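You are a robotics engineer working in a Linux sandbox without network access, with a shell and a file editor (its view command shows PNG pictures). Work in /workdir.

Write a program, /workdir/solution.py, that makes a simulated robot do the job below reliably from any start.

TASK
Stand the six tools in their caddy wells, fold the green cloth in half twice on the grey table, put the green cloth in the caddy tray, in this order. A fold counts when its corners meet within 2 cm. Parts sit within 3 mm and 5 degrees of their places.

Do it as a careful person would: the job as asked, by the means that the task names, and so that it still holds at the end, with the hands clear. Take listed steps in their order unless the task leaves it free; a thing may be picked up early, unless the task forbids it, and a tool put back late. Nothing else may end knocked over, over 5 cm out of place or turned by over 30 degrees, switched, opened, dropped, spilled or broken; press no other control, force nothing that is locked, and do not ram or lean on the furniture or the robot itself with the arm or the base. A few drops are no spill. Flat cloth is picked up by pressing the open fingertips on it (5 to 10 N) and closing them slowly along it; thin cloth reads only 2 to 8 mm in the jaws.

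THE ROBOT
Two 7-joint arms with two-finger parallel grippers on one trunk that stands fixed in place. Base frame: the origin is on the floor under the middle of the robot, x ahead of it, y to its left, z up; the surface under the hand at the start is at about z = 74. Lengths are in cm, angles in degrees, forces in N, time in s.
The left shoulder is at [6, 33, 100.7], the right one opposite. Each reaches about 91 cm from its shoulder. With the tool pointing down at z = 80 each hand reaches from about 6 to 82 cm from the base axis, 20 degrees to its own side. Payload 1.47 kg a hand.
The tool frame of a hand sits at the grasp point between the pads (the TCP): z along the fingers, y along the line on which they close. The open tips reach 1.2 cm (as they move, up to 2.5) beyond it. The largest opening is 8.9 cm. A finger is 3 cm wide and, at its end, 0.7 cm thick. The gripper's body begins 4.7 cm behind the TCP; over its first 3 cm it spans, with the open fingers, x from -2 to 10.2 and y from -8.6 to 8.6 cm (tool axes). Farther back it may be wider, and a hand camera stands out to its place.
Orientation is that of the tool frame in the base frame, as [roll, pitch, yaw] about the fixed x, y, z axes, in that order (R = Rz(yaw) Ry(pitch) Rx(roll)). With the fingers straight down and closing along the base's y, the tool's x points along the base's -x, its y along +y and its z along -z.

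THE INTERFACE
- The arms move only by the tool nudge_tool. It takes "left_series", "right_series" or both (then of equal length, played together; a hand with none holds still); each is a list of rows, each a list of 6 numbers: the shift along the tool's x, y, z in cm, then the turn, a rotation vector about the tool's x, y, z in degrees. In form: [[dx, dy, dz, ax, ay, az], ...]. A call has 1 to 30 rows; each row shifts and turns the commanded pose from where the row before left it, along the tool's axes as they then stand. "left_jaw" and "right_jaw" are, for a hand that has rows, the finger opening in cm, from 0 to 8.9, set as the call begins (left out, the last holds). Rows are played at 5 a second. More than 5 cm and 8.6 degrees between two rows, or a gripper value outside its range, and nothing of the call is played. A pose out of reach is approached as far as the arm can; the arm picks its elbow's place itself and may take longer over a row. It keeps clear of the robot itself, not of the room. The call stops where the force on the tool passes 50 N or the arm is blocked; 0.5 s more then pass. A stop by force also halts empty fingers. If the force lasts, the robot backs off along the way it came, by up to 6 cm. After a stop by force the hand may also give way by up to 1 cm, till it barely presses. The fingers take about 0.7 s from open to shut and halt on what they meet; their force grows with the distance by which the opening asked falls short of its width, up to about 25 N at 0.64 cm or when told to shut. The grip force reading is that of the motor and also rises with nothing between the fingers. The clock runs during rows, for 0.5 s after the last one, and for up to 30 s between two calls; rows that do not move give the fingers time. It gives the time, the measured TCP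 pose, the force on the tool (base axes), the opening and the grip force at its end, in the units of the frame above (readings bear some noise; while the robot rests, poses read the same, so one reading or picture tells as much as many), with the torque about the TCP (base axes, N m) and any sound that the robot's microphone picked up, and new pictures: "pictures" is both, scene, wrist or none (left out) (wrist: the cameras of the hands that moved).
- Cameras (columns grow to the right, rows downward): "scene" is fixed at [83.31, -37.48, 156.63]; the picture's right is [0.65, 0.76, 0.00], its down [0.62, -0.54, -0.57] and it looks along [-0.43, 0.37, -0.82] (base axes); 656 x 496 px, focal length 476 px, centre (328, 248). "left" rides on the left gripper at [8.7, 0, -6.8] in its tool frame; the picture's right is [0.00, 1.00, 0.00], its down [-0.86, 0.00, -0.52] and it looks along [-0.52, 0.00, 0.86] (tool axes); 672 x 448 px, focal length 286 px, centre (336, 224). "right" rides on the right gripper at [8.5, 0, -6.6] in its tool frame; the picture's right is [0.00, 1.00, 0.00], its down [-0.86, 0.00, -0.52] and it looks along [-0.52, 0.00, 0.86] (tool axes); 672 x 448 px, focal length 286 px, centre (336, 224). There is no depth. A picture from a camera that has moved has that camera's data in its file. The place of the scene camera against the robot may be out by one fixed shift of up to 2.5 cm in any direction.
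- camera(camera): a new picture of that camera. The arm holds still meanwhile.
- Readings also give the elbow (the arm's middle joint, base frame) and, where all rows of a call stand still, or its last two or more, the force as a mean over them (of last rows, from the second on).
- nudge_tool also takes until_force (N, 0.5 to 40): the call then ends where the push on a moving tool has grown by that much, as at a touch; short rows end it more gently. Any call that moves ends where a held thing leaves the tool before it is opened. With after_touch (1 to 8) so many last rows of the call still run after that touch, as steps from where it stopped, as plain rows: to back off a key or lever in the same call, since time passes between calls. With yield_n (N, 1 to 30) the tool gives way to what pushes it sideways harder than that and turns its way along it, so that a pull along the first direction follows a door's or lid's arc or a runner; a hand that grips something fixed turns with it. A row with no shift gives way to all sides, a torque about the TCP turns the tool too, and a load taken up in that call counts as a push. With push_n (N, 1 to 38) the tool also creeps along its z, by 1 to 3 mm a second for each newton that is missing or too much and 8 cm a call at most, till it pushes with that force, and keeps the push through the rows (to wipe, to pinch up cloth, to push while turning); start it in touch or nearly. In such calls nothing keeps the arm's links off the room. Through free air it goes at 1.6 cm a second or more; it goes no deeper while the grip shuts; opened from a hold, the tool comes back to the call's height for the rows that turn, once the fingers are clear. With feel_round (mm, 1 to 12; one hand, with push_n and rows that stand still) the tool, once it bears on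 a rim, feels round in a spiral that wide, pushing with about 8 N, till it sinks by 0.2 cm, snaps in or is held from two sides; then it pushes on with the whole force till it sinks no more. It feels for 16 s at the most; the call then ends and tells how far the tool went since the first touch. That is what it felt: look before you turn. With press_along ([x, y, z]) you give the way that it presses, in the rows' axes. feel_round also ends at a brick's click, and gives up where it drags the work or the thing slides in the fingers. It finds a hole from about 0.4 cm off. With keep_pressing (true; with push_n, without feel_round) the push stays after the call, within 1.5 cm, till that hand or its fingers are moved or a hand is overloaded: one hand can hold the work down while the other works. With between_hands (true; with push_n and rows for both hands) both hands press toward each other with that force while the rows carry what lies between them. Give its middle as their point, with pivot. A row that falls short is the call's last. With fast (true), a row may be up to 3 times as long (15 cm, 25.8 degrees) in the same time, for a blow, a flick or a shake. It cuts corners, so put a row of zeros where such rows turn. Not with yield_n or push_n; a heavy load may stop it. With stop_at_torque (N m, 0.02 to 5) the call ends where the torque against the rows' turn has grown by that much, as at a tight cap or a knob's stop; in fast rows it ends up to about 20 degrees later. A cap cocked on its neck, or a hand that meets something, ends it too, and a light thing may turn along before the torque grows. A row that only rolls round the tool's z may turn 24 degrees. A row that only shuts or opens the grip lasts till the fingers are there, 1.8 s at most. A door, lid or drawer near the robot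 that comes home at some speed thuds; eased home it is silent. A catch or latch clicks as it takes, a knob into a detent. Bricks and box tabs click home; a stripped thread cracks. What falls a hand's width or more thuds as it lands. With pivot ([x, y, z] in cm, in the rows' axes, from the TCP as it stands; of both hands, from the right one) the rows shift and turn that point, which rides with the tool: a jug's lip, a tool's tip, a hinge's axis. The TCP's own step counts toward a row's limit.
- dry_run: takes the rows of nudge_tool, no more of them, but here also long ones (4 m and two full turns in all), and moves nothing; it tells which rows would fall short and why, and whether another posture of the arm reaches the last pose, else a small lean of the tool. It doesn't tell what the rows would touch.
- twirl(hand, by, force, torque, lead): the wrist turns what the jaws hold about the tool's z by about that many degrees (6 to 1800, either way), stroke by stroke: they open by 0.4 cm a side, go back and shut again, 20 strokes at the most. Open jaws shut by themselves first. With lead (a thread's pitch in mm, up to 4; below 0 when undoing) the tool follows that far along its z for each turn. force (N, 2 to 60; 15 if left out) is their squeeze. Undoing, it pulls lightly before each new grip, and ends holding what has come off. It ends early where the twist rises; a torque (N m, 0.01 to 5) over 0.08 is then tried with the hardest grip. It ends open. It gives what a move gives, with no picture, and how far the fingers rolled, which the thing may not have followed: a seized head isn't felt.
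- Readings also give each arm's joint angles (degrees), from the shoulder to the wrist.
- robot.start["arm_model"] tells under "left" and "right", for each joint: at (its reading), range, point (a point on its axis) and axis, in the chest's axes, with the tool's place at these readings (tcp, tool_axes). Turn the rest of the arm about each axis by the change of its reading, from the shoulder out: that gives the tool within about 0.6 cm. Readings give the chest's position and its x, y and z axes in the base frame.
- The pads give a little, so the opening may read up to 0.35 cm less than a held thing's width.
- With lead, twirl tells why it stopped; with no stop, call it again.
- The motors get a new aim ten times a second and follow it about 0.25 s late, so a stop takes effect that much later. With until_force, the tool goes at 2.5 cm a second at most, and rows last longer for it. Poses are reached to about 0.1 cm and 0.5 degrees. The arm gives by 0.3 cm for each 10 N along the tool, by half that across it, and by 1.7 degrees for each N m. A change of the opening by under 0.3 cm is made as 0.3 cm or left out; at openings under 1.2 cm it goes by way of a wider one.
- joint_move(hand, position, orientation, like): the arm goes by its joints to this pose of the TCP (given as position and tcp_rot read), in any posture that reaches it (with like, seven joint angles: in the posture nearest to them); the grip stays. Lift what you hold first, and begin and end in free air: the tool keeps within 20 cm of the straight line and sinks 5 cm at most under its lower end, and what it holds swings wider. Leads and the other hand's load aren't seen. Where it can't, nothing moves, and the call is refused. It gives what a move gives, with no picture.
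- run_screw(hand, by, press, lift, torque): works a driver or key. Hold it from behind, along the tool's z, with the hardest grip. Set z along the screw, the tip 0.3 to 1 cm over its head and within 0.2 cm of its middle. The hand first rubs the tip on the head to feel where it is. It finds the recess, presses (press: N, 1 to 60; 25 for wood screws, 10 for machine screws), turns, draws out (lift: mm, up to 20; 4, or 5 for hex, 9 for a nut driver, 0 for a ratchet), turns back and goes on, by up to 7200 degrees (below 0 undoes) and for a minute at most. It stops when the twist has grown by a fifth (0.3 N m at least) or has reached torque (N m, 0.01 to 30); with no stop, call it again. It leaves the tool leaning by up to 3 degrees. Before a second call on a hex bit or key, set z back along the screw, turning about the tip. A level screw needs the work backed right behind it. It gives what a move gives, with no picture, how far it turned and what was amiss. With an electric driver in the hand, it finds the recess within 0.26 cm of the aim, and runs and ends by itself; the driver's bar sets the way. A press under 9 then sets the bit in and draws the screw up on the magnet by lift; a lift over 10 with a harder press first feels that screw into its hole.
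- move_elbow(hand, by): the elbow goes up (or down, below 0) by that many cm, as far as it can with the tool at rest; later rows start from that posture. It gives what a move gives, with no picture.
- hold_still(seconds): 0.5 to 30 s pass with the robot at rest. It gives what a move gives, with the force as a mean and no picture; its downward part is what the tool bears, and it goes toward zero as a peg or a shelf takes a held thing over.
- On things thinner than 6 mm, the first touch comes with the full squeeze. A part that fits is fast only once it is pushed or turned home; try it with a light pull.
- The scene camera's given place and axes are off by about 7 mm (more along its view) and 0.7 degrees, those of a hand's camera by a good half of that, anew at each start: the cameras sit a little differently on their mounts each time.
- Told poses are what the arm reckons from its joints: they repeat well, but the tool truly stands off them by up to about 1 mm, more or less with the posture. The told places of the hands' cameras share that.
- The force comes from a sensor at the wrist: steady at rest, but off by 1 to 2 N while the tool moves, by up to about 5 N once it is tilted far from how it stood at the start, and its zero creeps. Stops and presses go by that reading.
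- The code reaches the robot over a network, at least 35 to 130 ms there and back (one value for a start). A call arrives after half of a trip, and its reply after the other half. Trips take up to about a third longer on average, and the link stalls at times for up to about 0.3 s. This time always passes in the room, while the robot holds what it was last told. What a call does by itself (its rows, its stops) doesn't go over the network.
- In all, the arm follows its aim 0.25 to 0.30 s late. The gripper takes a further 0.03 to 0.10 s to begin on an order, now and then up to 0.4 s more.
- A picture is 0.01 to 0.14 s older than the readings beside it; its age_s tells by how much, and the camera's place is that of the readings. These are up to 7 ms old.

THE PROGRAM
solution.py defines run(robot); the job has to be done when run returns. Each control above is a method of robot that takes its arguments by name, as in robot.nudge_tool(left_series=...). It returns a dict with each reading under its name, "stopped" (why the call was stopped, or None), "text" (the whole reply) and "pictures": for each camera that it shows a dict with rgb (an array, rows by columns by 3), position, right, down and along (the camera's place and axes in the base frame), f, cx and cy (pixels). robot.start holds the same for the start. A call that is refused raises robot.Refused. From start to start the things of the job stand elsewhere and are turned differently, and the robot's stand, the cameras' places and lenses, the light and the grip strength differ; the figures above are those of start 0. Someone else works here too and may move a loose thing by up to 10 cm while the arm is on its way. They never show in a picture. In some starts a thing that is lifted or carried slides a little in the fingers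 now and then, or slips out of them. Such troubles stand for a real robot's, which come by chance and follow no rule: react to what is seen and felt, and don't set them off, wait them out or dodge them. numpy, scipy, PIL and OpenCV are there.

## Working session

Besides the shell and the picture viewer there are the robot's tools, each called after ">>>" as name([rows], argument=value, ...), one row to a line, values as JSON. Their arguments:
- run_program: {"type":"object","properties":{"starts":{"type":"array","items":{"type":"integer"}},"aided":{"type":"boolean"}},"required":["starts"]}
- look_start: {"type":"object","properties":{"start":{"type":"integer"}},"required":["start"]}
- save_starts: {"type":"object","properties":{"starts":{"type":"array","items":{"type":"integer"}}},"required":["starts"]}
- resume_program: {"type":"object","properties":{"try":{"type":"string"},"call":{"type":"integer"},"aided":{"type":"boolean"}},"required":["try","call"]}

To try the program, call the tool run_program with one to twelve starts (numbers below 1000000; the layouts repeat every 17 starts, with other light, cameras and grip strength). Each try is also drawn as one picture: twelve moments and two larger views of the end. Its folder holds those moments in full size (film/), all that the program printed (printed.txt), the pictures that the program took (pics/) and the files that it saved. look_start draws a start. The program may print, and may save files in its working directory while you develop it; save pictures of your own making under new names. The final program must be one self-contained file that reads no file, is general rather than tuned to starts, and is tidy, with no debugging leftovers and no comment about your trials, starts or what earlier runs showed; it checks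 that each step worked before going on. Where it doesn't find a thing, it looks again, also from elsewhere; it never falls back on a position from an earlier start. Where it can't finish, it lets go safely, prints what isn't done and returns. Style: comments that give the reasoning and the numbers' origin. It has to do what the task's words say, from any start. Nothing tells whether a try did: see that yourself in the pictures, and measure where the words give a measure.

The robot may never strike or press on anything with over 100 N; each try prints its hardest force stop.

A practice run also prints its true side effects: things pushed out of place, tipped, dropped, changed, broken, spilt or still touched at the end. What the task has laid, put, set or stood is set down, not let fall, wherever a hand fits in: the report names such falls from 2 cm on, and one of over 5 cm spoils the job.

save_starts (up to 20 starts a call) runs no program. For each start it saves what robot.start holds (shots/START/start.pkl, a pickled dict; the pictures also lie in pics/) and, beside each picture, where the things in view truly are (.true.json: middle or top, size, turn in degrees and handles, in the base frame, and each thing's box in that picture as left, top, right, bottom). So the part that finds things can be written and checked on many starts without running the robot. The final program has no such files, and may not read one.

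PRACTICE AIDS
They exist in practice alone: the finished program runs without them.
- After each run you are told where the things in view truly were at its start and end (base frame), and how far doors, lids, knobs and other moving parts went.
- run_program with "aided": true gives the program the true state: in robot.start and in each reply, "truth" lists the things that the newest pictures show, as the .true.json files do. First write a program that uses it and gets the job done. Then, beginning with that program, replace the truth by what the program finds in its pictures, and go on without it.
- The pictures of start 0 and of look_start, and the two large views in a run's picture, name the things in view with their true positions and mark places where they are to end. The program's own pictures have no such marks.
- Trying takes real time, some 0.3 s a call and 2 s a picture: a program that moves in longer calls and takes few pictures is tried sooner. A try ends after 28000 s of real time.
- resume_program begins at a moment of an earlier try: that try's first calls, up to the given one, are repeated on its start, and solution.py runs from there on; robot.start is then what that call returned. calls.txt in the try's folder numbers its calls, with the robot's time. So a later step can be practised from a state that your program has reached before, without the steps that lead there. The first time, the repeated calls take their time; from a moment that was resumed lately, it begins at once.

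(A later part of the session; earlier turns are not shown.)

```bash
cd /workdir && cat src/tool_do.py
```

```text
# ---------------------------------------------------------------------------
# Standing the tools in their wells
# ---------------------------------------------------------------------------

class ToolWork:
    def __init__(self, place):
        self.place, self.arms, self.tools = place, place.arms, place.tools
        self.hand, self.carried = "left", None

    def others(self, tool):
        return [other for other in self.tools if other is not tool and other.foot is not None]

    def obstacles(self, tool):
        return np.vstack([np.zeros((0, 4))] + [other.balls() for other in self.others(tool)])

    def in_well(self, tool):
        return tool.sunk > 0 and dist(tool.foot[:2], self.place.caddy.well(tool.well)) < 0.5

    def take_hand(self, *points):
        """Work with the hand whose arm is about half stretched (48 cm) at the points; keep it if in doubt."""
        def strain(hand):
            return max(abs(dist(xy[:2], SHOULDER[hand][:2]) - 48) for xy in points)

        if strain(self.hand) > max(17, strain(OTHER[self.hand])):
            self.hand = OTHER[self.hand]
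        self.place.park(OTHER[self.hand])
        return self.hand

    def look_down(self, xy):
        """Two views of a place, 16 cm apart, so that what one tool hides in one shows in the other."""
        hand = self.take_hand(xy)
        yaw = free_yaw(hand, xy, self.place.caddy.yaw + 90 * round((self.arms.pose(hand)[3] - self.place.caddy.yaw) / 90))[0]
        arm = heading(xy - SHOULDER[hand][:2])
        yaw = arm + SIDE[hand] * np.clip(SIDE[hand] * (yaw - arm), 60, 300)
        return [self.place.look(hand, aimed(on_level(xy + aside * towards(yaw + 90), RIM), 100, yaw, off=20))
                for aside in (-8, 8)]

    def survey(self):
        """Bring the places of the caddy and of all tools up to date."""
        place = self.place
        views = self.look_down(place.caddy.middle)
        caddy = place.follow_caddy(self.hand, views)
        if caddy is None:
            place.find_caddy()
            views = self.look_down(place.caddy.middle)
            caddy = place.follow_caddy(self.hand, views)
        if caddy is None:
            raise Setback("I lost sight of the caddy")
        place.set_caddy(caddy)
        for tool in self.tools:
            self.locate(tool, views, 12)
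        for side in ((0, -20), (16, -4), (-16, -4), (0, 20)):
            missing = [tool for tool in self.tools if tool.foot is None]
            if missing:
                views = self.look_down(caddy.to_base(side))
                for tool in missing:
                    self.locate(tool, views, 30)

    def locate(self, tool, views, reach):
        """Look for the tool where it was and, if it isn't there, all over the views."""
        caddy, match = self.place.caddy, Match(tool, views, self.others(tool))
        fit = NO_FIT
        if self.in_well(tool) and match.likeness(tool.foot, UP, tool.sunk) > 0.6 * tool.usual:
            return
        if tool.stands_low():
            fit = match.upright(tool.foot[:2], caddy)
        log('  locate', tool.name, fit[0], fit[1], *DEV_truth(self, tool))  # DEV
        if fit[0] < tool.usual - 0.15:
            fit = max(fit, match.search(caddy, self.place.table, reach), key=lambda fit: fit[0])
            log('  search', tool.name, *fit)  # DEV
        _, tool.foot, tool.axis = fit if fit[0] > 0.7 * tool.usual else NO_FIT
        tool.sunk = caddy.sunk(tool.foot) if tool.stands_low() else 0.0

    def grip_yaws(self, tool, hand, feet, opening):
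        """A yaw at each of two places of the tool's foot, with room round the fingers, and as like as can be.

        The arm's own small errors cancel if the hand doesn't turn in between.
        """
        balls, yaws = self.obstacles(tool), SIDE[hand] * np.arange(-60, 400, 7.5)
        merits = []
        for foot in feet:
            arm = heading(foot[:2] - SHOULDER[hand][:2])
            room = np.array([hand_clearance(pose(foot, foot[2] + tool.grip, yaw), opening, balls) for yaw in yaws])
            merits.append(np.minimum(room, 1.2) - 0.1 * np.maximum(np.abs(SIDE[hand] * (yaws - arm) - 180) - 130, 0)
                          - 0.0005 * np.abs(yaws - self.arms.pose(hand)[3]))
        merit = merits[0][:, None] + merits[1] - 0.008 * np.abs(yaws[:, None] - yaws)
        first, second = np.unravel_index(merit.argmax(), merit.shape)
        log('yaws', yaws[first], yaws[second], merits[0][first], merits[1][second])  # DEV
        return yaws[first], yaws[second]

    def low_way(self, tool, start, end):
        """The lowest way for the held tool between two poses that clears the other tools by 0.7 cm."""
        balls = self.obstacles(tool)
        vias = [(start[:2] + end[:2]) / 2] + [self.place.caddy.to_base((u, w)) for u in range(-8, 9, 2) for w in range(-12, 10, 3)]
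        vias.sort(key=lambda via: dist(start[:2], via) + dist(via, end[:2]))
        all_known = len(self.others(tool)) == len(self.tools) - 1
        for z in RIM + tool.grip + np.arange(1.5, 10 * all_known, 2.0):
            for via in vias:
                way = np.array([at_height(start, z), pose(via, z, (start[3] + end[3]) / 2), at_height(end, z)])
                poses = [a + t * (b - a) for a, b in zip(way, way[1:]) for t in np.linspace(0, 1, 12)]
                low = balls[balls[:, 2] > z - tool.grip - 0.7]
                if all(np.all(np.linalg.norm(low[:, :2] - p[:2], axis=1) > tool.radius + 0.9)
                       and hand_clearance(p, 2 * tool.radius, balls) > 0.5 for p in poses):
                    return list(way)
        return [at_height(p, CLEAR + tool.grip) for p in (start, end)]

    def sight_well(self, tool, hand, yaw):
        """The well's middle, seen from the same pose over it as the tool will be: the camera's errors cancel."""
        place = self.place
        view = place.look(hand, pose(place.caddy.well(tool.well), CLEAR, yaw))
        for other in self.others(tool):
            other.blot(view, view.clear)
        caddy = place.follow_caddy(hand, [view])
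        if caddy is None or dist(caddy.well(tool.well), place.caddy.well(tool.well)) > 0.8:
            raise Setback("the caddy isn't where it was")
        log('  well', place.caddy.well(tool.well), caddy.well(tool.well), well_middle(view, caddy, tool.well))  # DEV
        return well_middle(view, caddy, tool.well)

    def pick(self, tool, hand, yaw, opening):
        """Take the standing tool from above."""
        place, arms = self.place, self.arms
        # Look again from above it and from round it: it may have been moved while the hand came.
        for z in (CLEAR, tool.foot[2] + tool.grip):
            p = pose(tool.foot, z, yaw)
            if z == CLEAR:
                place.go(**{hand: place.way_to(hand, p)}, jaw=opening, rest=1, look=True)
            else:
                place.go(**{hand: [at_height(p, CLEAR - 1), p]}, step=1.5, until_force=4, rest=1, look=True)
            if dist(arms.pose(hand)[:3], p[:3]) > 0.4:
                raise Setback("the hand doesn't get to the " + tool.name)
            match = Match(tool, [place.view(hand)], self.others(tool))
            likeness, foot, _ = match.adjust(tool.foot, UP, np.eye(3)[:2], sunk=tool.sunk)
            log('  pick', z, likeness, foot, foot - tool.foot, *DEV_truth(self, tool))  # DEV
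            if likeness < tool.usual * (0.75 if z == CLEAR else 0.5) or dist(foot, tool.foot) > 0.7:
                raise Setback("the " + tool.name + " isn't where it was")
            if z == CLEAR:
                tool.foot = foot
        self.grasp(tool, hand)

    def grasp(self, tool, hand):
        self.arms.stay([hand], jaw=max(2 * tool.radius - 1.5, 0), pictures="wrist")
        if not self.holding(tool, hand):
            raise Setback("the fingers missed the " + tool.name)
        self.carried = tool

    def holding(self, tool, hand):
        """The blower's rubber gives by up to 1 cm; empty fingers shut 1.5 cm further than the tool is wide."""
        return -1.25 < self.arms.gap(hand) - 2 * tool.radius < 0.5

    def in_hand(self, tool, hand, foot, along):
        """Where the last picture shows the held tool's foot (tool axes), if it has moved along that axis only."""
        R, tips = self.arms.tool_axes(hand), self.arms.pose(hand)[:3]
        match = Match(tool, [self.place.view(hand)])
        for step in (0.6, 0.2):
            likeness, found, _ = match.adjust(tips + R @ foot, -R[:, 2], [R[:, along]], step=step)
            foot = (found - tips) @ R
        log('  in hand', likeness, foot - (0, 0, tool.grip), 'tips', tips, *DEV_truth(self, tool))  # DEV
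        if likeness < 0.4 or not self.holding(tool, hand):
            raise Setback("the " + tool.name + " isn't in the hand")
        return foot

    def seat(self, tool, hand, over, below):
        """Lower the tool, whose foot is `below` the fingertips, into the well under the pose `over`."""
        arms = self.arms

        def seated():
            log('  depth', arms.pose(hand)[2] - below - FLOOR)  # DEV
            return arms.pose(hand)[2] - below < FLOOR + 0.8

        # The chamfer leads the foot in from 0.2 cm off. The light caddy would be dragged along by
        # a tool that slid on its rim, so the tool is lifted between the places that are tried.
        for shift in [np.zeros(2), *(0.25 * towards(np.array([0, 180, 60, 240, 120, 300])).T)]:
            p = pose(over[:2] + shift, RIM + below + 0.5, over[3])
            self.place.go(**{hand: [at_height(arms.pose(hand), max(arms.pose(hand)[2], p[2])), p]}, step=1)
            arms.move(**{hand: at_height(p, FLOOR + tool.grip - 0.7)}, step=0.2, until_force=3)
            if not seated():
                arms.call("nudge_tool", **{hand + "_series": [[0, 0, 0.02, 0, 0, 0]] * 10}, push_n=6, yield_n=1)
            if seated():
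                return True
        return False

    def stand(self, tool):
        """Take one standing tool to its well."""
        place, arms = self.place, self.arms
        well = on_level(place.caddy.well(tool.well), FLOOR)
        hand, opening = self.take_hand(tool.foot, well), 2 * tool.radius + 1.6
        yaws = self.grip_yaws(tool, hand, (tool.foot, well), opening)
        well[:2] = self.sight_well(tool, hand, yaws[1])
        self.pick(tool, hand, yaws[0], opening)
        foot = self.in_hand(tool, hand, np.array([0, 0, tool.grip]), along=0)
        way = self.low_way(tool, pose(tool.foot, 0, yaws[0]), pose(well, 0, yaws[1]))
        place.go(**{hand: way}, step=2, rest=1, look=True)
        below = np.clip(self.in_hand(tool, hand, foot, along=2)[2], tool.grip, tool.grip + 1.5)
        if not self.seat(tool, hand, way[-1], below):
            # It sits askew in the fingers or the caddy has moved: it goes back to where it stood.
            place.go(**{hand: [at_height(p, p[2] + below - tool.grip) for p in way[::-1]]}, step=2)
            raise Setback("the " + tool.name + " doesn't go into its well")
        tool.foot, tool.sunk, self.carried = well, RIM - FLOOR, None
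        self.let_go()

    def leaning_merit(self, hand, p, opening, balls):
        """How well the hand fits in at a leaning pose and on its way out, and how easy the pose is for the arm."""
        room = min(hand_clearance(q, opening, balls) for q in (p, backed_off(p, 3), backed_off(p, 7)))
        outward = unit(p[:2] - SHOULDER[hand][:2])
        return (4 * min(room, 0.8) - 0.02 * np.linalg.norm(p[4:] - 30 * outward)
                - 0.1 * max(45 - yaw_room(hand, wrist(p), p[3]), 0) - max(2 - reach_left_over(hand, p), 0)
                - 0.3 * max(27 - dist(wrist(p), SHOULDER[hand]), 0))

    def plan_raising(self, tool, opening):
        """A hand, its grip on the tilted tool and the pose in which it stands the tool in the tray.

        The fingers close across the tilt. The hand can't lean by more than about 65 degrees
        near the table, so the turn is shared out between the two poses.
        """
        caddy, others = self.place.caddy, self.obstacles(tool)
        waist, top = tool.foot + tool.grip * tool.axis, unit(tool.axis[:2])
        tilt = np.degrees(np.arccos(tool.axis[2]))
        spots = caddy.to_base(TRAY_MIDDLE + np.array(list(itertools.product((-6, 0, 6), repeat=2))))
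        spots = [(spot, np.vstack([others, caddy.ground(spot)])) for spot in spots
                 if np.all(np.linalg.norm(others[:, :2] - spot, axis=1) > tool.radius + 1)]
        around, plans = np.vstack([others, caddy.ground(waist)]), []
        for hand, turn, rest in itertools.product(HANDS, (0, 180), (0, 25, 35, 45, 55, 65)):
            lean = tilt - rest
            if -10 < lean < 60:
                grip = pose(waist, waist[2], free_yaw(hand, waist, heading(top) + turn)[0], -lean * top)
                grip = backed_off(grip, -1)
                grip[2] = max(grip[2], caddy.level(grip[:2]) + 0.15 + 1.5 * np.sin(np.radians(abs(lean))))
                foot = (tool.foot - grip[:3]) @ axes(grip)
                merit = self.leaning_merit(hand, grip, opening, around)
                for (spot, balls), way in itertools.product(spots, towards(np.arange(0, 360, 30)).T):
                    end = pose(spot, FLOOR, free_yaw(hand, spot, heading(way) + turn)[0], rest * way)
                    end[:3] -= axes(end) @ foot
                    plans.append((2 * merit + self.leaning_merit(hand, end, opening, balls), hand, grip, end))
        if not plans:
            raise Setback("there's no way to stand the " + tool.name + " up")
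        log('** raise', tool.name, tilt, *max(plans, key=lambda plan: plan[0]), *DEV_truth(self, tool))  # DEV
        return max(plans, key=lambda plan: plan[0])[1:]

    def raise_up(self, tool):
        """Stand a tool that lies or leans back on its foot, in the tray."""
        place, arms, opening = self.place, self.arms, 2 * tool.radius + 1.4
        hand, grip, end = self.plan_raising(tool, opening)
        self.hand, high = hand, CLEAR + 5
        place.park(OTHER[hand])
        before, above = backed_off(grip, 6), at_height(backed_off(grip, 6), high)
        place.go(**{hand: place.way_to(hand, above)}, jaw=opening, rest=1, look=True)
        if Match(tool, [place.view(hand)], self.others(tool)).likeness(tool.foot, tool.axis) < 0.35:
            raise Setback("the " + tool.name + " isn't where it was")
        arms.move(**{hand: [before, grip]}, step=0.8, until_force=3)
        if dist(arms.pose(hand)[:3], grip[:3]) > 1:
            raise Setback("the hand doesn't get to the " + tool.name)
        self.grasp(tool, hand)
        lifted = backed_off(grip, 3 * tool.axis[2])
        place.go(**{hand: [lifted, at_height(lifted, high), at_height(end, high), at_height(end, end[2] + 3)]}, step=2)
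        tool.foot, tool.axis = on_level(end[:2] - (axes(end) @ axes(grip).T @ (grip[:3] - tool.foot))[:2], FLOOR), UP
        self.let_go()

    def let_go(self):
        """Set down what is still carried, open just enough to clear it and not its neighbours, and draw back."""
        arms, hand = self.arms, self.hand
        if self.carried and self.holding(self.carried, hand):
            arms.move(**{hand: at_height(arms.pose(hand), TABLE + 1)}, step=0.3, until_force=2.5)
        self.carried = None
        arms.stay([hand], jaw=min(arms.gap(hand) + 2, OPEN))
        back = backed_off(arms.pose(hand), 6 * (arms.pose(hand)[2] < CLEAR - 6))
        arms.move(**{hand: [back, at_height(back, max(back[2], CLEAR + 0.1 * np.linalg.norm(back[4:])))]}, step=2)

    def run(self):
        """Work till a survey shows every tool in its well."""
        tries = dict.fromkeys(self.tools, 0)
        for _ in range(20):
            try:
                self.survey()
                if all(self.in_well(tool) for tool in self.tools):
                    return
                to_do = [tool for tool in self.tools if tool.foot is not None and not self.in_well(tool)]
                if to_do:
                    # A fallen tool is easier to get at once the others are out of the tray.
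                    tool = min(to_do, key=lambda tool: (tries[tool] // 3, not tool.standing()))
                    tries[tool] += 1
                    log('==', tool.name)  # DEV
                    (self.stand if tool.standing() else self.raise_up)(tool)
            except Setback as setback:
                log('SETBACK', setback)  # DEV
                self.let_go()
                self.place.straighten(self.hand)
        raise GiveUp("out of its well: " + ", ".join(tool.name for tool in self.tools if not self.in_well(tool)))
```

```bash
cd /workdir && cat src/work.py src/main.py src/caddy.py
```

```text
# ---------------------------------------------------------------------------
# The workplace: what is known of the things, and how to look at them
# ---------------------------------------------------------------------------

CLEAR = 88.0  # fingertips at this height pass over the tallest tool (85.2) and any heap of cloth
PARKED = {"left": pose((30, 45), 104, 120), "right": pose((33, -47), 104, -150)}


class Workplace:
    def __init__(self, robot):
        self.arms = Arms(robot)
        self.mount = {hand: np.zeros(6) for hand in HANDS}
        self.table = Table()
        self.caddy = None
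        self.tools = the_tools()

    def go(self, **move):
        """A move that is meant to touch nothing."""
        if not self.arms.move(**move):
            raise Setback(self.arms.reading["stopped"])
        for hand in HANDS:
            if hand in move and dist(self.arms.pose(hand)[:3], np.atleast_2d(move[hand])[-1, :3]) > 2.5:
                raise Setback(f"the {hand} arm doesn't get there")

    def way_to(self, hand, p):
        """The way to a pose: up, over and down."""
        here = self.arms.pose(hand)
        if dist(here[:2], p[:2]) < 1.5 and abs(here[3] - p[3]) < 10:
            return [p]
        up = at_height(here, max(here[2], CLEAR))
        if SIDE[hand] * here[1] < -15:
            up[0] = max(up[0], 33)  # straight up it would meet the other arm's shoulder
        return [up, at_height(p, max(p[2], CLEAR)), p]

    def park(self, hand):
        if dist(self.arms.pose(hand)[:3], PARKED[hand][:3]) > 3:
            self.go(**{hand: self.way_to(hand, PARKED[hand])})

    def by_joints(self, hand, p):
        """Go to a pose in free air by the joints, so as to end with the elbow up and every joint far from its stops."""
        R = axes(p)
        like = [heading(p[:2] - SHOULDER[hand][:2]), 0, 0, 110, 0, 75, SIDE[hand] * (p[3] - middle_yaw(hand, p))]
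        try:
            self.arms.call("joint_move", hand=hand, position=(p[:3] - TIP * R[:, 2]).tolist(), like=[float(a) for a in like],
                           orientation=Rotation.from_matrix(R).as_euler("xyz", degrees=True).tolist())
        except Setback as refusal:
            log('** refused', refusal)  # DEV
            self.go(**{hand: p}, step=3)

    def raise_elbow(self, hand):
        """Bring the elbow up while the hand stays where it is."""
        self.arms.call("move_elbow", hand=hand, by=40)
        if abs(self.arms.reading[hand + "_joint angles"][2]) > 50:
            self.by_joints(hand, self.arms.pose(hand))

    def straighten(self, hand, anyway=False):
        """Untwist an arm whose upper arm or wrist has rolled over, which cramps it."""
        joints, p = self.arms.reading[hand + "_joint angles"], self.arms.pose(hand)
        if anyway or abs(joints[2]) > 95 or joints[5] < -20:
            away = p[:2] - SHOULDER[hand][:2]
            out = SHOULDER[hand][:2] + np.clip(np.linalg.norm(away), 36, 62) * unit(away)
            self.arms.move(**{hand: [pose(out, max(p[2], CLEAR), p[3]), pose(out, CLEAR + 12, p[3])]}, step=3)
            if self.arms.pose(hand)[2] > CLEAR + 6:
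                self.by_joints(hand, pose((42, 36 * SIDE[hand]), 104, 180 * SIDE[hand]))

    def view(self, hand):
        """The picture that the hand's camera took at the end of the last move."""
        view = View(self.arms.reading["pictures"][hand], self.mount[hand])
        view.hide_fingers(self.arms.pose(hand)[:3], self.arms.tool_axes(hand), self.arms.gap(hand))
        return view

    def look(self, hand, p, jaw=OPEN):
        self.go(**{hand: self.way_to(hand, in_reach(hand, p))}, jaw=jaw, rest=1, look=True)
        return self.view(hand)

    def get_ready(self):
        """Find the caddy and calibrate both hand cameras on it."""
        for _ in range(4):
            try:
                self.find_caddy()
                self.calibrate("right")
                self.calibrate("left")
                return
            except Setback:
                for hand in HANDS:
                    self.straighten(hand, anyway=True)
        raise GiveUp("the hands don't get to where they can see the caddy")

    def set_caddy(self, caddy):
        """Note the caddy's new place; the tools in it have gone along."""
        for tool in self.tools:
            if tool.foot is not None and self.caddy.outside(tool.foot[:2]) < 0:
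                tool.foot = on_level(caddy.to_base(self.caddy.to_own(tool.foot[:2])), tool.foot[2])
        self.caddy = caddy

    def check_caddy(self):
        """Look with the left hand whether the caddy has been moved."""
        view = self.look("left", aimed(on_level(self.caddy.middle, RIM), 102, self.arms.pose("left")[3], tilt=10))
        caddy = self.follow_caddy("left", [view])
        if caddy is None:
            self.find_caddy()
            raise Setback("the caddy isn't where it was")
        self.set_caddy(caddy)

    def find_caddy(self):
        """Look for the caddy, first where the left hand works best, then round that."""
        self.park("right")
        for target in ((46, 7), (46, -12), (46, 26), (62, 7), (34, 7), (46, 7)):
            view = self.look("left", aimed((*target, RIM), 109, 180, tilt=14))
            score, caddy = spot_caddy(view)
            log('spot', score, caddy and caddy.place)  # DEV
            if score > 0.42:
                self.set_caddy(caddy)
                self.table.add(view, caddy)
                return
        raise GiveUp("I can't find the caddy")

    def calibrate(self, hand):
        """Find how the camera sits on the hand, from the caddy's edges as seen from all round.

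        Its told place is off by more than the 1 mm of play that a tool has in its well.
        """
        for _ in range(4):
            self.park(OTHER[hand])
            wells = on_level(self.caddy.to_base((0, 7)), RIM)
            arm = heading(wells[:2] - SHOULDER[hand][:2])
            views, edges, caddies = [], [], []
            for turn, z, tilt, aside in ((70, 92, 0, 0), (180, 101, 20, 7), (180, 92, 0, -7), (290, 92, 0, 0)):
                yaw = arm + SIDE[hand] * turn
                view = self.look(hand, aimed(wells + on_level(aside * towards(yaw + 90), 0), z, yaw, tilt))
                score, caddy = spot_caddy(view, self.caddy)
                if score < 0.3:
                    break
                self.table.add(view, caddy)
                caddy, found, _ = trace_caddy(view, caddy, np.zeros(6), 2.0)
                views.append(view), edges.append(found), caddies.append(caddy)
            else:
                caddy, mount, share = fit_caddy(views, edges, caddies[-1], np.zeros(6), 2.0)
                log('calibrated', hand, caddy.place, mount, share, self.table.near, self.table.left)  # DEV
                # Under half of the edges fit if the caddy was moved between the views.
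                if share > 0.45:
                    self.caddy, self.mount[hand] = caddy, mount
                    return
            self.find_caddy()
        raise GiveUp("I can't see the caddy's edges well enough")

    def follow_caddy(self, hand, views):
        """Where the views show the caddy, if it's still near its known place."""
        mount, caddy = self.mount[hand], self.caddy
        for _ in range(2):
            traced = [trace_caddy(view, caddy, mount, 0.01) for view in views]
            caddy, _, share = fit_caddy(views, [edges for _, edges, _ in traced], traced[0][0], mount, 0.01)
            score = np.mean([edge_score(view, caddy) for view in views])
            log('follow', caddy.place, share, score)  # DEV
            if share > 0.4 and score > 0.35:
                return caddy
            caddy = spot_caddy(views[0])[1] or self.caddy
        return None


# ---------------------------------------------------------------------------
# The job
# ---------------------------------------------------------------------------

JOB = ("stand the tools in their wells", "fold the cloth twice", "put the cloth in the tray")


def run(robot):
    robot = Logged(robot)  # DEV
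    place, cloth = Workplace(robot), None
    try:
        place.get_ready()
        ToolWork(place).run()
        log('TOOLS DONE', place.arms.time())  # DEV
        cloth = ClothWork(place)
        cloth.run()
        log('DONE', place.arms.time(), 'ROUGH' * cloth.rough)  # DEV
        print("The folds don't look true: the corners may lie over 2 cm apart." if cloth.rough else "Done.")
    except (GiveUp, Setback) as trouble:
        log('END', trouble)  # DEV
        done = 0 if cloth is None else 1 + (cloth.folds == 2)
        print(f"Not done: {'; '.join(JOB[done:])} ({trouble}).")
    for hand in HANDS:
        with contextlib.suppress(Setback):
            place.park(hand)


# ---------------------------------------------------------------------------
# Seeing the caddy
#
# Its own frame: the origin in its middle, the first axis across it and the
# second from the tray toward the wells. Its sizes are measured in close views.
# ---------------------------------------------------------------------------

RIM = TABLE + 2.4    # the top of the tray's walls and of the block of wells
FLOOR = TABLE + 0.4  # the floor of the tray and of the wells
HALF_WIDTH, HALF_LENGTH = 10.3, 15.3
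TRAY_MIDDLE, TRAY_HALF = (0.0, -5.0), 9.9
# Middle and radius of each well, from the narrowest to the widest.
WELLS = [(-6.42, 7.2, 0.91), (-0.41, 7.2, 1.11), (6.01, 7.2, 1.38),
         (-6.42, 12.2, 1.62), (-0.41, 12.2, 2.12), (6.01, 12.2, 2.52)]
WELL_POINTS = 30


def caddy_edges():
    """Points on the caddy's edges, and the way from the dark to the light side at each."""
    ring = towards(np.arange(WELL_POINTS) * 360 / WELL_POINTS).T
    # What shows of a well is the lower edge of its chamfer, 0.2 cm down.
    points = [on_level((u, w) + radius * ring, RIM - 0.2) for u, w, radius in WELLS]
    normals = [ring] * len(WELLS)
    for normal in towards(np.arange(0, 360, 90)).T:
        out, half = (abs(v) @ (HALF_WIDTH, HALF_LENGTH) for v in (normal, across(normal)))
        along = np.arange(1.2 - half, half - 1.2, 0.5)
        points.append(on_level(out * normal + along[:, None] * across(normal), RIM))
        normals.append(np.tile(normal, (len(along), 1)))
    return np.vstack(points), np.vstack(normals)


EDGE_POINTS, EDGE_NORMALS = caddy_edges()


class Caddy:
    def __init__(self, place):
        self.place = np.array(place, float)  # x, y, yaw
        self.middle, self.yaw = self.place[:2], self.place[2]
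        self.axes = np.array([towards(self.yaw), towards(self.yaw + 90)])

    def to_base(self, local):
        return self.middle + np.asarray(local, float) @ self.axes

    def to_own(self, xy):
        return (np.asarray(xy, float) - self.middle) @ self.axes.T

    def well(self, index):
        return self.to_base(WELLS[index][:2])

    def corners(self):
        return self.to_base(np.array([(1, 1), (-1, 1), (-1, -1), (1, -1)]) * (HALF_WIDTH, HALF_LENGTH))

    def outside(self, xy):
        """How far the points lie outside the caddy (below 0: over it)."""
        over = np.abs(self.to_own(xy)) - (HALF_WIDTH, HALF_LENGTH)
        return np.linalg.norm(np.maximum(over, 0), axis=-1) + np.minimum(over.max(axis=-1), 0)

    def sunk(self, xy):
        """How deep a thing that stands at that place is in a well."""
        return RIM - FLOOR if any(dist(xy[:2], self.well(k)) < 0.5 for k in range(len(WELLS))) else 0.0

    def level(self, xy):
        """The height of what a thing stands on at that place."""
        if self.on_block(xy):
            return RIM - self.sunk(xy)
        return TABLE if self.outside(xy) > 0 else FLOOR

    def on_block(self, xy):
        return self.outside(xy) < 0 and self.to_own(xy)[1] > TRAY_MIDDLE[1] + TRAY_HALF

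    def rim(self):
        """Balls (x, y, z, radius) along the top of the outer wall."""
        corners = self.corners()
        rim = np.vstack([np.linspace(a, b, 30) for a, b in zip(corners, np.roll(corners, 1, axis=0))])
        return np.c_[on_level(rim, RIM - 0.5), np.full(len(rim), 0.5)]

    def ground(self, xy):
        """Points on what lies round that place, as balls, but for the patch that the fingers come down on."""
        spots = xy[:2] + np.array(list(itertools.product(np.arange(-18, 19, 1.5), repeat=2)))
        points = np.c_[spots, [self.level(spot) for spot in spots], np.zeros(len(spots))]
        return np.vstack([self.rim(), points[(np.linalg.norm(spots - xy[:2], axis=1) > 5.5) | (points[:, 2] > FLOOR)]])

    def edges(self):
        return np.c_[self.to_base(EDGE_POINTS[:, :2]), EDGE_POINTS[:, 2]], EDGE_NORMALS @ self.axes


def spot_caddy(view, near=None):
    """The caddy's rough place in a view, by sliding its edges over the view as seen from above."""
    cell = 0.3
    centre, half, yaws = ((44.0, 5.0), 48, np.arange(0, 360, 3)) if near is None else (
        near.middle, 22, near.yaw + np.arange(-3, 3.1, 1.5))
    steps = np.arange(-half, half, cell)
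    grid = np.stack(np.meshgrid(centre[0] + steps, centre[1] + steps, indexing="ij"), axis=-1)
    pixels = view.pixels(on_level(grid, RIM))
    slopes = np.array(np.gradient(cv2.GaussianBlur(sample(view.shade, pixels), (0, 0), 0.8)))
    slopes *= view.inside(pixels) / (np.hypot(*slopes) + 0.04)
    best, reach = (0.0, None), int(19 / cell)
    for yaw in yaws:
        points, normals = Caddy((0, 0, yaw)).edges()
        cells = tuple(np.round(points[:, :2].T / cell).astype(int) + reach)
        score = 0.0
        for slope, part in zip(slopes, normals.T):
            kernel = np.zeros((2 * reach + 1,) * 2, np.float32)
            np.add.at(kernel, cells, part / len(points))
            score = score + cv2.filter2D(slope.astype(np.float32), -1, kernel, borderType=cv2.BORDER_CONSTANT)
        if near is not None:
            score[np.linalg.norm(grid - centre, axis=-1) > 3] = 0
        if score.max() > best[0]:
            best = score.max(), Caddy((*grid.reshape(-1, 2)[score.argmax()], yaw))
    return best


def edge_score(view, caddy):
    """The share of the caddy's edges in the view at which the picture goes from dark to light."""
    points, normals = caddy.edges()
    inner, outer = (view.pixels(points + on_level(way * normals, 0.0)) for way in (-0.25, 0.25))
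    shown = view.inside(outer) & (sample(view.clear, outer) > 0.5)
    return np.sum((sample(view.shade, outer) - sample(view.shade, inner))[shown] > 0.08) / max(shown.sum(), 60)


def measure_edges(view, caddy, within):
    """The caddy's edge points that the view shows: which, where and their normals in the picture."""
    points, normals = caddy.edges()
    pixels = view.pixels(points)
    along = view.pixels(points + 0.05 * on_level(across(normals.T).T, 0.0)) - pixels
    sideways = across(along.T).T / (np.linalg.norm(along, axis=1, keepdims=True) + 1e-9)
    found, step = strongest_step(view.shade, pixels, sideways, within)
    # Seen from an edge's dark side, a well shows its wall and the outline hides its own.
    to_camera = view.origin - points
    shown = (to_camera[:, :2] * normals).sum(axis=1) < -0.04 * to_camera[:, 2]
    good = shown & view.inside(pixels, 6) & (sample(view.clear, pixels) > 0.5) & (step > 0.05)
    return good, found[good], sideways[good]


def fit_caddy(views, edges, caddy, mount, leeway):
    """The caddy's place and the camera's mount that explain the edges best, and the share of edges that fit."""
    def misses(guess):
        points = Caddy(guess[:3]).edges()[0]
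        errors = [(guess[3:] - mount) / leeway]
        for view, (which, found, sideways) in zip(views, edges):
            view.set_mount(guess[3:])
            errors.append(((view.pixels(points[which]) - found) * sideways).sum(axis=1))
        return np.concatenate(errors)

    fit = least_squares(misses, np.r_[caddy.place, mount], loss="soft_l1", f_scale=0.3, max_nfev=30)
    errors = misses(fit.x)[6:]
    return Caddy(fit.x[:3]), fit.x[3:], np.sum(np.abs(errors) < 0.6) / max(len(errors), 60)


def trace_caddy(view, caddy, mount, leeway):
    """Draw the caddy onto its edges in one view, ever more closely."""
    trial = mount
    for within in (5, 3, 2):
        view.set_mount(trial)
        edges = measure_edges(view, caddy, within)
        caddy, trial, share = fit_caddy([view], [edges], caddy, mount, leeway)
    view.set_mount(mount)
    return caddy, edges, share


def well_middle(view, caddy, index):
    """The middle of an empty well by its own rim, which is surer there than the fit of the whole caddy."""
    which, found, sideways = measure_edges(view, caddy, 3)
    own = np.flatnonzero(which) // WELL_POINTS == index
    points = caddy.edges()[0][which][own]

    def misses(shift):
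        return np.r_[((view.pixels(points + on_level(shift, 0.0)) - found[own]) * sideways[own]).sum(axis=1), shift / 0.2]

    return caddy.well(index) + least_squares(misses, np.zeros(2), loss="soft_l1", f_scale=0.3).x
```

```bash
cd /workdir && cat src/tool_see.py src/view.py; cat dev/m_all.py dev/m_tip.py dev/build.py
```

```text
# ---------------------------------------------------------------------------
# Seeing the tools
# ---------------------------------------------------------------------------

UP = np.array([0.0, 0.0, 1.0])
UPRIGHT = np.cos(np.radians(12))  # a tool that seems to lean by less stands on its foot
NO_FIT = (0.0, None, UP)          # likeness, foot, axis


class Tool:
    """A round tool, known by its colour and its profile (both measured in close views).

    `profile` lists (height, radius, whether the piece from there up has the
    tool's colour); `hue` and `spread` are in degrees; `vivid` is the colour's
    saturation; `usual` is the likeness that a clear view of it gives; `grip`
    is how far above the foot the fingertips take it; `top` is 1 if its top is
    light and -1 if it's dark.
    """

    def __init__(self, name, well, hue, spread, vivid, usual, grip, top, profile):
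        self.name, self.well, self.usual, self.grip, self.top = name, well, usual, grip, top
        self.hue, self.spread, self.vivid = hue, spread, vivid
        self.heights, self.radii, self.coloured = np.array(profile, float).T
        self.radius, self.length = self.radii.max(), self.heights[-1]
        self.foot, self.axis = None, UP
        self.sunk = 0.0  # how much of it a well hides

    def standing(self):
        return self.axis[2] > UPRIGHT

    def stands_low(self):
        """Whether it stands on the table or on the floor of the tray or of a well."""
        return self.foot is not None and self.standing() and self.foot[2] < RIM - 1

    def balls(self):
        """Balls (x, y, z, radius) that fill the tool's outline: a row of rings of small ones."""
        heights = np.linspace(0.2, self.length - 0.2, int(self.length / 0.6))
        points = self.rings(self.foot, self.axis, heights, np.interp(heights, self.heights, self.radii) - 0.2, 30)
        return np.c_[points.reshape(-1, 3), np.full(points.size // 3, 0.25)]

    @staticmethod
    def rings(foot, axis, heights, radii, step):
        side = unit(np.cross(axis, (0.6, 0.8, 0.0) if abs(axis[2]) > 0.7 else UP))
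        ring = towards(np.arange(0, 360, step)).T @ np.array([side, np.cross(axis, side)])
        return foot + heights[:, None, None] * axis + radii[:, None, None] * ring

    def colour_map(self, view):
        """1 where a pixel has the tool's colour and 0 where not."""
        if self.name not in view.maps:
            hue, saturation, value = cv2.split(cv2.cvtColor(view.rgb, cv2.COLOR_RGB2HSV))
            vivid = saturation * value / (value + 0.05) / self.vivid
            vivid = np.clip(np.minimum(1.6 * vivid - 0.4, 7 - 4 * vivid), 0, 1)
            near = np.clip(3 - 2 * np.abs(wrap(hue - self.hue)) / self.spread, 0, 1)
            view.maps[self.name] = cv2.GaussianBlur(vivid * near, (0, 0), 0.8)
        return view.maps[self.name]

    def draw(self, view, foot, axis, corner, size, sunk):
        """The tool's coloured pieces as the view would show them, in a window of the picture."""
        rings = self.rings(foot, axis, np.maximum(self.heights, sunk), self.radii, 12)
        # Drawn three times as fine, with four more bits for the corners' places.
        pixels = np.clip((view.pixels(rings) - corner + 1 / 3) * 48, -1e6, 1e6).astype(np.int32)
        canvas = np.zeros((3 * size[1], 3 * size[0]), np.uint8)
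        level = (view.origin - foot) @ axis
        for k in np.argsort(-np.abs(self.heights[1:] + self.heights[:-1] - 2 * level)):
            if self.heights[k + 1] > sunk:
                hull = cv2.convexHull(pixels[k:k + 2].reshape(-1, 2))
                cv2.fillConvexPoly(canvas, hull, 255 * int(self.coloured[k]), 8, 4)
        return cv2.resize(canvas, tuple(size), interpolation=cv2.INTER_AREA).astype(np.float32) / 255

    def blot(self, view, mask):
        """Set the mask to 0 where the view shows this tool."""
        rings = self.rings(self.foot, self.axis, np.maximum(self.heights, self.sunk), self.radii + 0.15, 20)
        pixels = np.clip(view.pixels(rings), -3000, 3000).astype(np.int32)
        for k in range(len(pixels) - 1):
            cv2.fillConvexPoly(mask, cv2.convexHull(pixels[k:k + 2].reshape(-1, 2)), 0.0)


def the_tools():
    """The six tools, those of the wells' far row first: so each can be carried low to its well."""
    return [
        Tool("putty pot", 5, 41, 9, 0.7, 0.95, 2.9, 1, [(0, 2.4, 1), (4.0, 2.4, 1), (4.0, 2.5, 1), (5.0, 2.5, 1)]),
        Tool("screen spray", 3, 165, 24, 0.45, 0.86, 4.4, 0,
             [(0, 1.5, 0), (2.8, 1.5, 1), (6.2, 1.5, 0), (7.0, 1.5, 0), (7.6, 0.92, 1), (10.2, 0.92, 1)]),
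        Tool("air blower", 4, 219, 15, 0.62, 0.93, 4.1, -1,
             [(0, 1.7, 1), (0.7, 2.0, 1), (4.6, 2.0, 1), (5.9, 1.6, 1), (6.8, 0.65, 0), (10.8, 0.22, 0)]),
        Tool("lens fluid bottle", 0, 21, 11, 0.55, 0.7, 2.7, -1,
             [(0, 0.75, 1), (2.3, 0.8, 0), (3.6, 0.8, 1), (3.9, 0.8, 1), (4.3, 0.56, 0), (4.9, 0.56, 0),
              (6.1, 0.35, 0)]),
        Tool("red lens brush", 1, 2, 7, 0.56, 0.85, 3.4, -1,
             [(0, 0.92, 1), (5.5, 1.0, 1), (5.6, 0.82, 1), (6.2, 0.82, 0), (8.2, 1.0, 0), (8.9, 0.7, 0)]),
        Tool("swab tube", 2, 344, 11, 0.38, 0.8, 4.6, 1, [(0, 1.28, 1), (7.2, 1.28, 0), (8.2, 1.3, 0)])]


class Match:
    """One tool against its colour in some views, leaving out the fingers and the other tools."""

    def __init__(self, tool, views, others=()):
        self.tool, self.views = tool, views
        self.masks = [view.clear.copy() for view in views]
        for other in others:
            for view, mask in zip(views, self.masks):
                other.blot(view, mask)

    def likeness_near(self, foot, axis, sunk=0.0):
        """A function that tells the likeness (1 at best) for poses within about 1 cm of this one."""
        tool, windows = self.tool, []
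        ends = foot + np.outer((0, tool.length), axis)
        box = (ends[:, None] + (tool.radius + 1) * np.vstack([np.eye(3), -np.eye(3)])).reshape(-1, 3)
        for view, mask in zip(self.views, self.masks):
            corner = np.clip(view.pixels(box).min(axis=0), 0, view.size).astype(int)
            end = np.clip(view.pixels(box).max(axis=0), 0, view.size).astype(int)
            if min(end - corner) > 4:
                window = slice(corner[1], end[1]), slice(corner[0], end[0])
                windows.append((view, corner, end - corner, mask[window], (tool.colour_map(view) * mask)[window]))

        def likeness(foot, axis):
            both, either = 0.0, 20.0  # a few pixels alone are no match
            for view, corner, size, mask, colour in windows:
                drawn = tool.draw(view, foot, axis, corner, size, sunk)
                both += 2 * float((drawn * colour).sum())
                either += float((drawn * mask).sum() + colour.sum())
            return both / either
        return likeness

    def likeness(self, foot, axis, sunk=0.0):
        return self.likeness_near(foot, axis, sunk)(foot, axis)

    def adjust(self, foot, axis, shifts, turns=(), step=0.3, sunk=0.0):
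        """Shift the tool along `shifts` and turn it about `turns` till it fits best: likeness, foot, axis."""
        likeness, half = self.likeness_near(foot, axis, sunk), self.tool.length / 2
        basis = np.array([np.r_[v, 0, 0, 0] for v in shifts] + [np.r_[0, 0, 0, v] for v in turns], float)

        def moved(amounts):
            change = amounts @ basis
            turned = Rotation.from_rotvec(change[3:] / half).apply(axis)
            return foot + change[:3] + (axis - turned) * half, turned

        start = np.zeros(len(basis))
        options = {"initial_simplex": np.vstack([start, step * np.eye(len(basis))]), "xatol": 0.01, "fatol": 1e-3,
                   "maxfev": 60 * len(basis)}
        fit = minimize(lambda amounts: -likeness(*moved(amounts)), start, method="Nelder-Mead", options=options)
        return (-fit.fun, *moved(fit.x))

    def upright(self, xy, caddy, step=0.3):
        """The best fit of the tool standing near xy."""
        level = caddy.level(xy)
        return self.adjust(on_level(xy, level), UP, np.eye(3)[:2], step=step, sunk=caddy.sunk(xy))

    def tilted(self, foot, axis):
        """The best fit of the tool near that pose, free to lean or lie any way."""
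        for step in (1.0, 0.3):
            side = unit(np.cross(UP, axis + (0.01, 0, 0)))
            likeness, foot, axis = self.adjust(foot, axis, np.eye(3), (side, np.cross(side, axis)), step)
        return likeness, foot, axis

    def right_way_round(self, fit):
        """The fit of a lying tool or its reverse: its colour looks nearly alike both ways, its top doesn't."""
        def merit(fit):
            likeness, foot, axis = fit
            top = foot + np.outer(tool.length - np.array([0.3, 0.6, 0.9]), axis)
            return likeness + 0.3 * tool.top * np.mean([sample(view.shade, view.pixels(top)) for view in self.views])

        tool, (_, foot, axis) = self.tool, fit
        pieces = np.flatnonzero(tool.coloured[:-1])
        reverse = self.tilted(foot + (tool.heights[pieces[0]] + tool.heights[pieces[-1] + 1]) * axis, -axis)
        log('  ends', merit(fit), fit, merit(reverse), reverse)  # DEV
        return (fit[0], *max(fit, reverse, key=merit)[1:])

    def spots(self, view, mask):
        """The pixels where the tool's colour stands out most from what is round it."""
        colour = self.tool.colour_map(view) * mask
        width = view.focal * self.tool.radius / (view.origin[2] - RIM)
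        response = cv2.GaussianBlur(colour, (0, 0), 0.6 * width) - cv2.GaussianBlur(colour, (0, 0), 2.5 * width)
        peaks = np.argwhere((response == ndimage.maximum_filter(response, int(2 * width) + 1)) & (response > 0.05))
        return peaks[np.argsort(-response[tuple(peaks.T)])[:4], ::-1]

    def search(self, caddy, table, reach):
        """The best fit on the table within `reach` of the caddy, standing or lying."""
        tool, upright, flat = self.tool, [], []
        marks = np.arange(0.5, tool.length, 1.0)
        marks = marks[tool.coloured[np.searchsorted(tool.heights, marks) - 1] > 0]
        for view, mask in zip(self.views, self.masks):
            places = view.on_plane(4 * np.indices(view.size // 4).transpose(2, 1, 0) + 1.5, TABLE)
            region = np.float32((table.inside(places) > 1) & (caddy.outside(places) < reach))
            for pixel in self.spots(view, mask * cv2.resize(region, tuple(view.size))):
                level = caddy.level(view.on_plane(pixel, RIM))
                upright += [(on_level(view.on_plane(pixel, level + mark), level), UP) for mark in marks]
                middle = on_level(view.on_plane(pixel, level + tool.radius), level + tool.radius)
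                flat += [(middle - np.median(marks) * axis, axis)
                         for axis in on_level(towards(np.arange(0, 360, 20)).T, 0.0)]
        fits = [self.adjust(on_level(caddy.well(tool.well), FLOOR), UP, np.eye(3)[:2], step=0.1, sunk=RIM - FLOOR)]
        for foot, _ in sorted(upright, key=lambda guess: self.likeness(*guess))[-3:]:
            fits.append(self.upright(self.upright(foot[:2], caddy, step=0.6)[1][:2], caddy))
        best = max(fits, key=lambda fit: fit[0])
        on_block = caddy.on_block(best[1][:2])  # then it may well lean in the mouth of a well
        if on_block or best[0] < tool.usual - 0.1:
            for guess in sorted(flat, key=lambda guess: self.likeness(*guess))[-4:] + [best[1:]]:
                likeness, foot, axis = self.tilted(*guess)
                # With three more ways to fit, a tilted pose has to do better; most so one that has nothing to lean on.
                if axis[2] < UPRIGHT and TABLE < foot[2] + axis[2] * tool.length / 2 < RIM + 6:
                    fits.append((likeness - (0.02 if on_block else 0.04 if axis[2] < 0.7 else 0.12), foot, axis))
        best = max((fit for fit in fits if table.inside(fit[1]) > 0), key=lambda fit: fit[0], default=NO_FIT)
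        return self.right_way_round(best) if best[2][2] < 0.7 else best


# ---------------------------------------------------------------------------
# Pictures
# ---------------------------------------------------------------------------

TABLE = 74.0  # the level of the grey table's top


def on_level(xy, z):
    xy = np.asarray(xy, float)
    return np.concatenate([xy, np.full(xy.shape[:-1] + (1,), z)], axis=-1)


def sample(image, pixels):
    """The image's values at (column, row) places of any shape."""
    flat = np.clip(pixels.reshape(-1, 2), -2, 4000).astype(np.float32)
    padded = np.zeros((-len(flat) % 1024 + len(flat), 2), np.float32)
    padded[:len(flat)] = flat
    values = cv2.remap(image, padded.reshape(-1, 1024, 2), None, cv2.INTER_LINEAR, borderMode=cv2.BORDER_REPLICATE)
    return values.reshape(-1, *image.shape[2:])[:len(flat)].reshape(pixels.shape[:-1] + image.shape[2:])


class View:
    """One picture of a hand camera, balanced so that the grey table reads about (1, 1, 1)."""

    def __init__(self, picture, mount=np.zeros(6)):
        self.told_origin = np.array(picture["position"], float)
        self.told_axes = np.column_stack([picture["right"], picture["down"], picture["along"]])
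        self.set_mount(mount)
        self.focal = picture["f"]
        self.centre = np.array([picture["cx"], picture["cy"]]) - 0.5
        rgb = picture["rgb"].astype(np.float32)
        self.size = np.array(rgb.shape[1::-1])

        # The greys ahead of the robot's own dark base (x > 25) are the table's and the caddy's.
        some = rgb[::4, ::4]
        ahead = self.on_plane(4 * np.indices(some.shape[:2])[::-1].transpose(1, 2, 0), TABLE)[..., 0] > 25
        grey = some[ahead & (np.ptp(some, axis=2) < 0.32 * some.max(axis=2)) & (some.max(axis=2) > 45)]
        if len(grey) < 100:
            grey = np.full((1, 3), 140.0)
        self.rgb = rgb / np.float32(np.median(grey / grey[:, 1:2], axis=0) * np.percentile(grey[:, 1], 80))
        self.shade = cv2.GaussianBlur(np.log(self.rgb.mean(axis=2) + 0.08), (0, 0), 0.7)
        self.maps = {}
        self.clear = np.ones(rgb.shape[:2], np.float32)  # 0 where the hand's own fingers are

    def hide_fingers(self, tips, tool_axes, opening):
        for box, side in itertools.product(hand_boxes(opening)[:3], (1, -1)):
            corners = np.array(list(itertools.product(*box.T))) * (1, side, 1) + (0, -0.1 * side, 0.1)
            outline = np.clip(self.pixels(tips + corners @ tool_axes.T), -3000, 3000)
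            cv2.fillConvexPoly(self.clear, cv2.convexHull(outline.astype(np.int32)), 0.0)

    def set_mount(self, mount):
        """Correct the camera's told place by a shift (cm) and a turn (degrees) in its own axes."""
        self.origin = self.told_origin + self.told_axes @ mount[:3]
        self.axes = self.told_axes @ Rotation.from_rotvec(mount[3:], degrees=True).as_matrix()

    def pixels(self, points):
        local = (np.asarray(points) - self.origin) @ self.axes
        return self.centre + self.focal * local[..., :2] / np.maximum(local[..., 2:], 1e-3)

    def on_plane(self, pixels, z):
        """Where the pixels' rays meet the level z, as x, y."""
        flat = (np.asarray(pixels, float) - self.centre) / self.focal
        rays = flat @ self.axes[:, :2].T + self.axes[:, 2]
        return self.origin[:2] + rays[..., :2] * (z - self.origin[2]) / np.minimum(rays[..., 2:], -1e-3)

    def inside(self, pixels, margin=2):
        return np.all((pixels >= margin) & (pixels <= self.size - 1 - margin), axis=-1)


def strongest_step(image, pixels, normals, within):
    """Where the image rises most steeply along each normal, `within` pixels either way, and how steeply."""
    offsets = np.arange(-within - 0.5, within + 0.75, 0.5)
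    line = sample(image, pixels[:, None] + offsets[:, None] * normals[:, None])
    slope = line[:, 2:] - line[:, :-2]
    peak = np.clip(np.argmax(slope, axis=1), 1, slope.shape[1] - 2)
    before, at, after = (slope[np.arange(len(peak)), peak + k] for k in (-1, 0, 1))
    fine = np.clip((before - after) / np.minimum(2 * (before - 2 * at + after), -1e-6), -1, 1)
    found = pixels + (offsets[peak + 1] + 0.5 * fine)[:, None] * normals
    return found, np.where((at >= before) & (at >= after), at, 0.0)


class Table:
    """The grey table's near and left edges, which run along the base's axes, from all views so far."""

    def __init__(self):
        self.xs, self.ys = np.arange(10, 60, 0.5), np.arange(-50, 55, 0.5)
        self.cells = np.stack(np.meshgrid(self.xs, self.ys, indexing="ij"), axis=-1)
        self.seen, self.grey = np.zeros((2,) + self.cells.shape[:2])
        self.near = self.left = None

    def add(self, view, caddy):
        pixels = view.pixels(on_level(self.cells, TABLE))
        rgb = sample(cv2.blur(view.rgb, (3, 3)), pixels)
        bright = rgb.max(axis=2)
        # The caddy and the cloth hide the table; the floor and the bench are wood, the robot's base is dark.
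        seen = view.inside(pixels) & (sample(view.clear, pixels) > 0.5) & (caddy.outside(self.cells) > 1.5)
        seen &= rgb[..., 1] < 1.15 * rgb[..., ::2].max(axis=2)
        self.seen += seen
        self.grey += seen & (np.ptp(rgb, axis=2) < 0.17 * bright) & (bright > 0.6)
        # Each edge is where it parts the grey cells from the others best.
        surplus = np.sign(2 * self.grey - self.seen)
        self.left = self.ys[np.argmax(np.cumsum(surplus[self.xs > 28].sum(axis=0)))]
        self.left = max(self.left, caddy.corners()[:, 1].max())  # the caddy may stand flush with that edge
        self.near = self.xs[np.argmin(np.cumsum(surplus[:, self.ys < self.left].sum(axis=1)))] + 0.5

    def inside(self, xy):
        """How far the points lie inside these two edges."""
        xy = np.asarray(xy, float)
        return np.minimum(xy[..., 0] - self.near, self.left - xy[..., 1])

LAST_REDO = 760; TIME_UP = 1050
_run = run
def run(robot):
    try: _run(robot)
    except Exception as e:
        import traceback; log('CRASH', traceback.format_exc()); print('CRASH', e)

def tip_over(work, tool, rng):
    place, arms = work.place, work.arms
    free = [place.caddy.to_base(TRAY_MIDDLE + rng.uniform(-6, 6, 2)) for _ in range(30)]
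    free = [s for s in free if min(dist(s, o.foot[:2]) - o.radius for o in work.others(tool)) > 3.5]
    spot = on_level(free[0] if tool.sunk else tool.foot[:2], FLOOR)
    hand, opening = work.take_hand(tool.foot, spot), 2 * tool.radius + 1.6
    yaws = work.grip_yaws(tool, hand, (tool.foot, spot), opening)
    work.pick(tool, hand, yaws[0], opening)
    if tool.sunk: place.go(**{hand: work.low_way(tool, pose(tool.foot, 0, yaws[0]), pose(spot, 0, yaws[1]))}, step=2)
    p = arms.pose(hand); big = tool.radius > 1.9
    place.go(**{hand: pose(p, FLOOR + tool.grip + 1.5 + 1.5 * big, p[3], -(55 if tool.well == 5 else 40 if big else 27) * towards(p[3]) * -1)}, step=2)
    arms.stay([hand], 3, jaw=opening + 0.5); work.carried = None
    work.let_go(); tool.sunk = 0.0; tool.foot = spot
    log('** tipped', tool.name)
def run(robot):
    try:
        place = Workplace(Logged(robot)); place.get_ready(); work = ToolWork(place); work.survey()
        k = int(round(robot.start['left_position'][0] * 100)); rng = np.random.default_rng(k); survey = work.survey
        def limited():
            if place.arms.time() > 370: raise GiveUp('time')
            survey()
        work.survey = limited
        for j in (0, 3, 1):
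            if j and place.arms.time() > 300: break
            try: tip_over(work, place.tools[(k + j) % 6], rng)
            except Setback as e: log('SETBACK in tipping', e); work.let_go()
            work.run(); log('** TOOLS DONE', place.arms.time())
    except (GiveUp, Setback) as e: log('END', e)
    except Exception as e:
        import traceback; log('CRASH', traceback.format_exc()); print('CRASH', e)
"""build.py extra.py  -> dev solution (modules, logger, main, extra);  build.py final -> final"""
import sys
MODS=['motion','view','caddy','tool_see','cloth_see','work','tool_do','cloth_do']
s=''.join(open(f'src/{n}.py').read() for n in MODS)
if sys.argv[1]=='final':
    s+=open('src/main.py').read()
    s=''.join(l for l in s.splitlines(True) if not l.rstrip().endswith('# DEV'))
else:
    s+=open('dev/logger.py').read()+open('src/main.py').read()+open(sys.argv[1]).read()
open('solution.py','w').write(s); compile(s,'solution.py','exec'); print(len(s.splitlines()),'lines')
```

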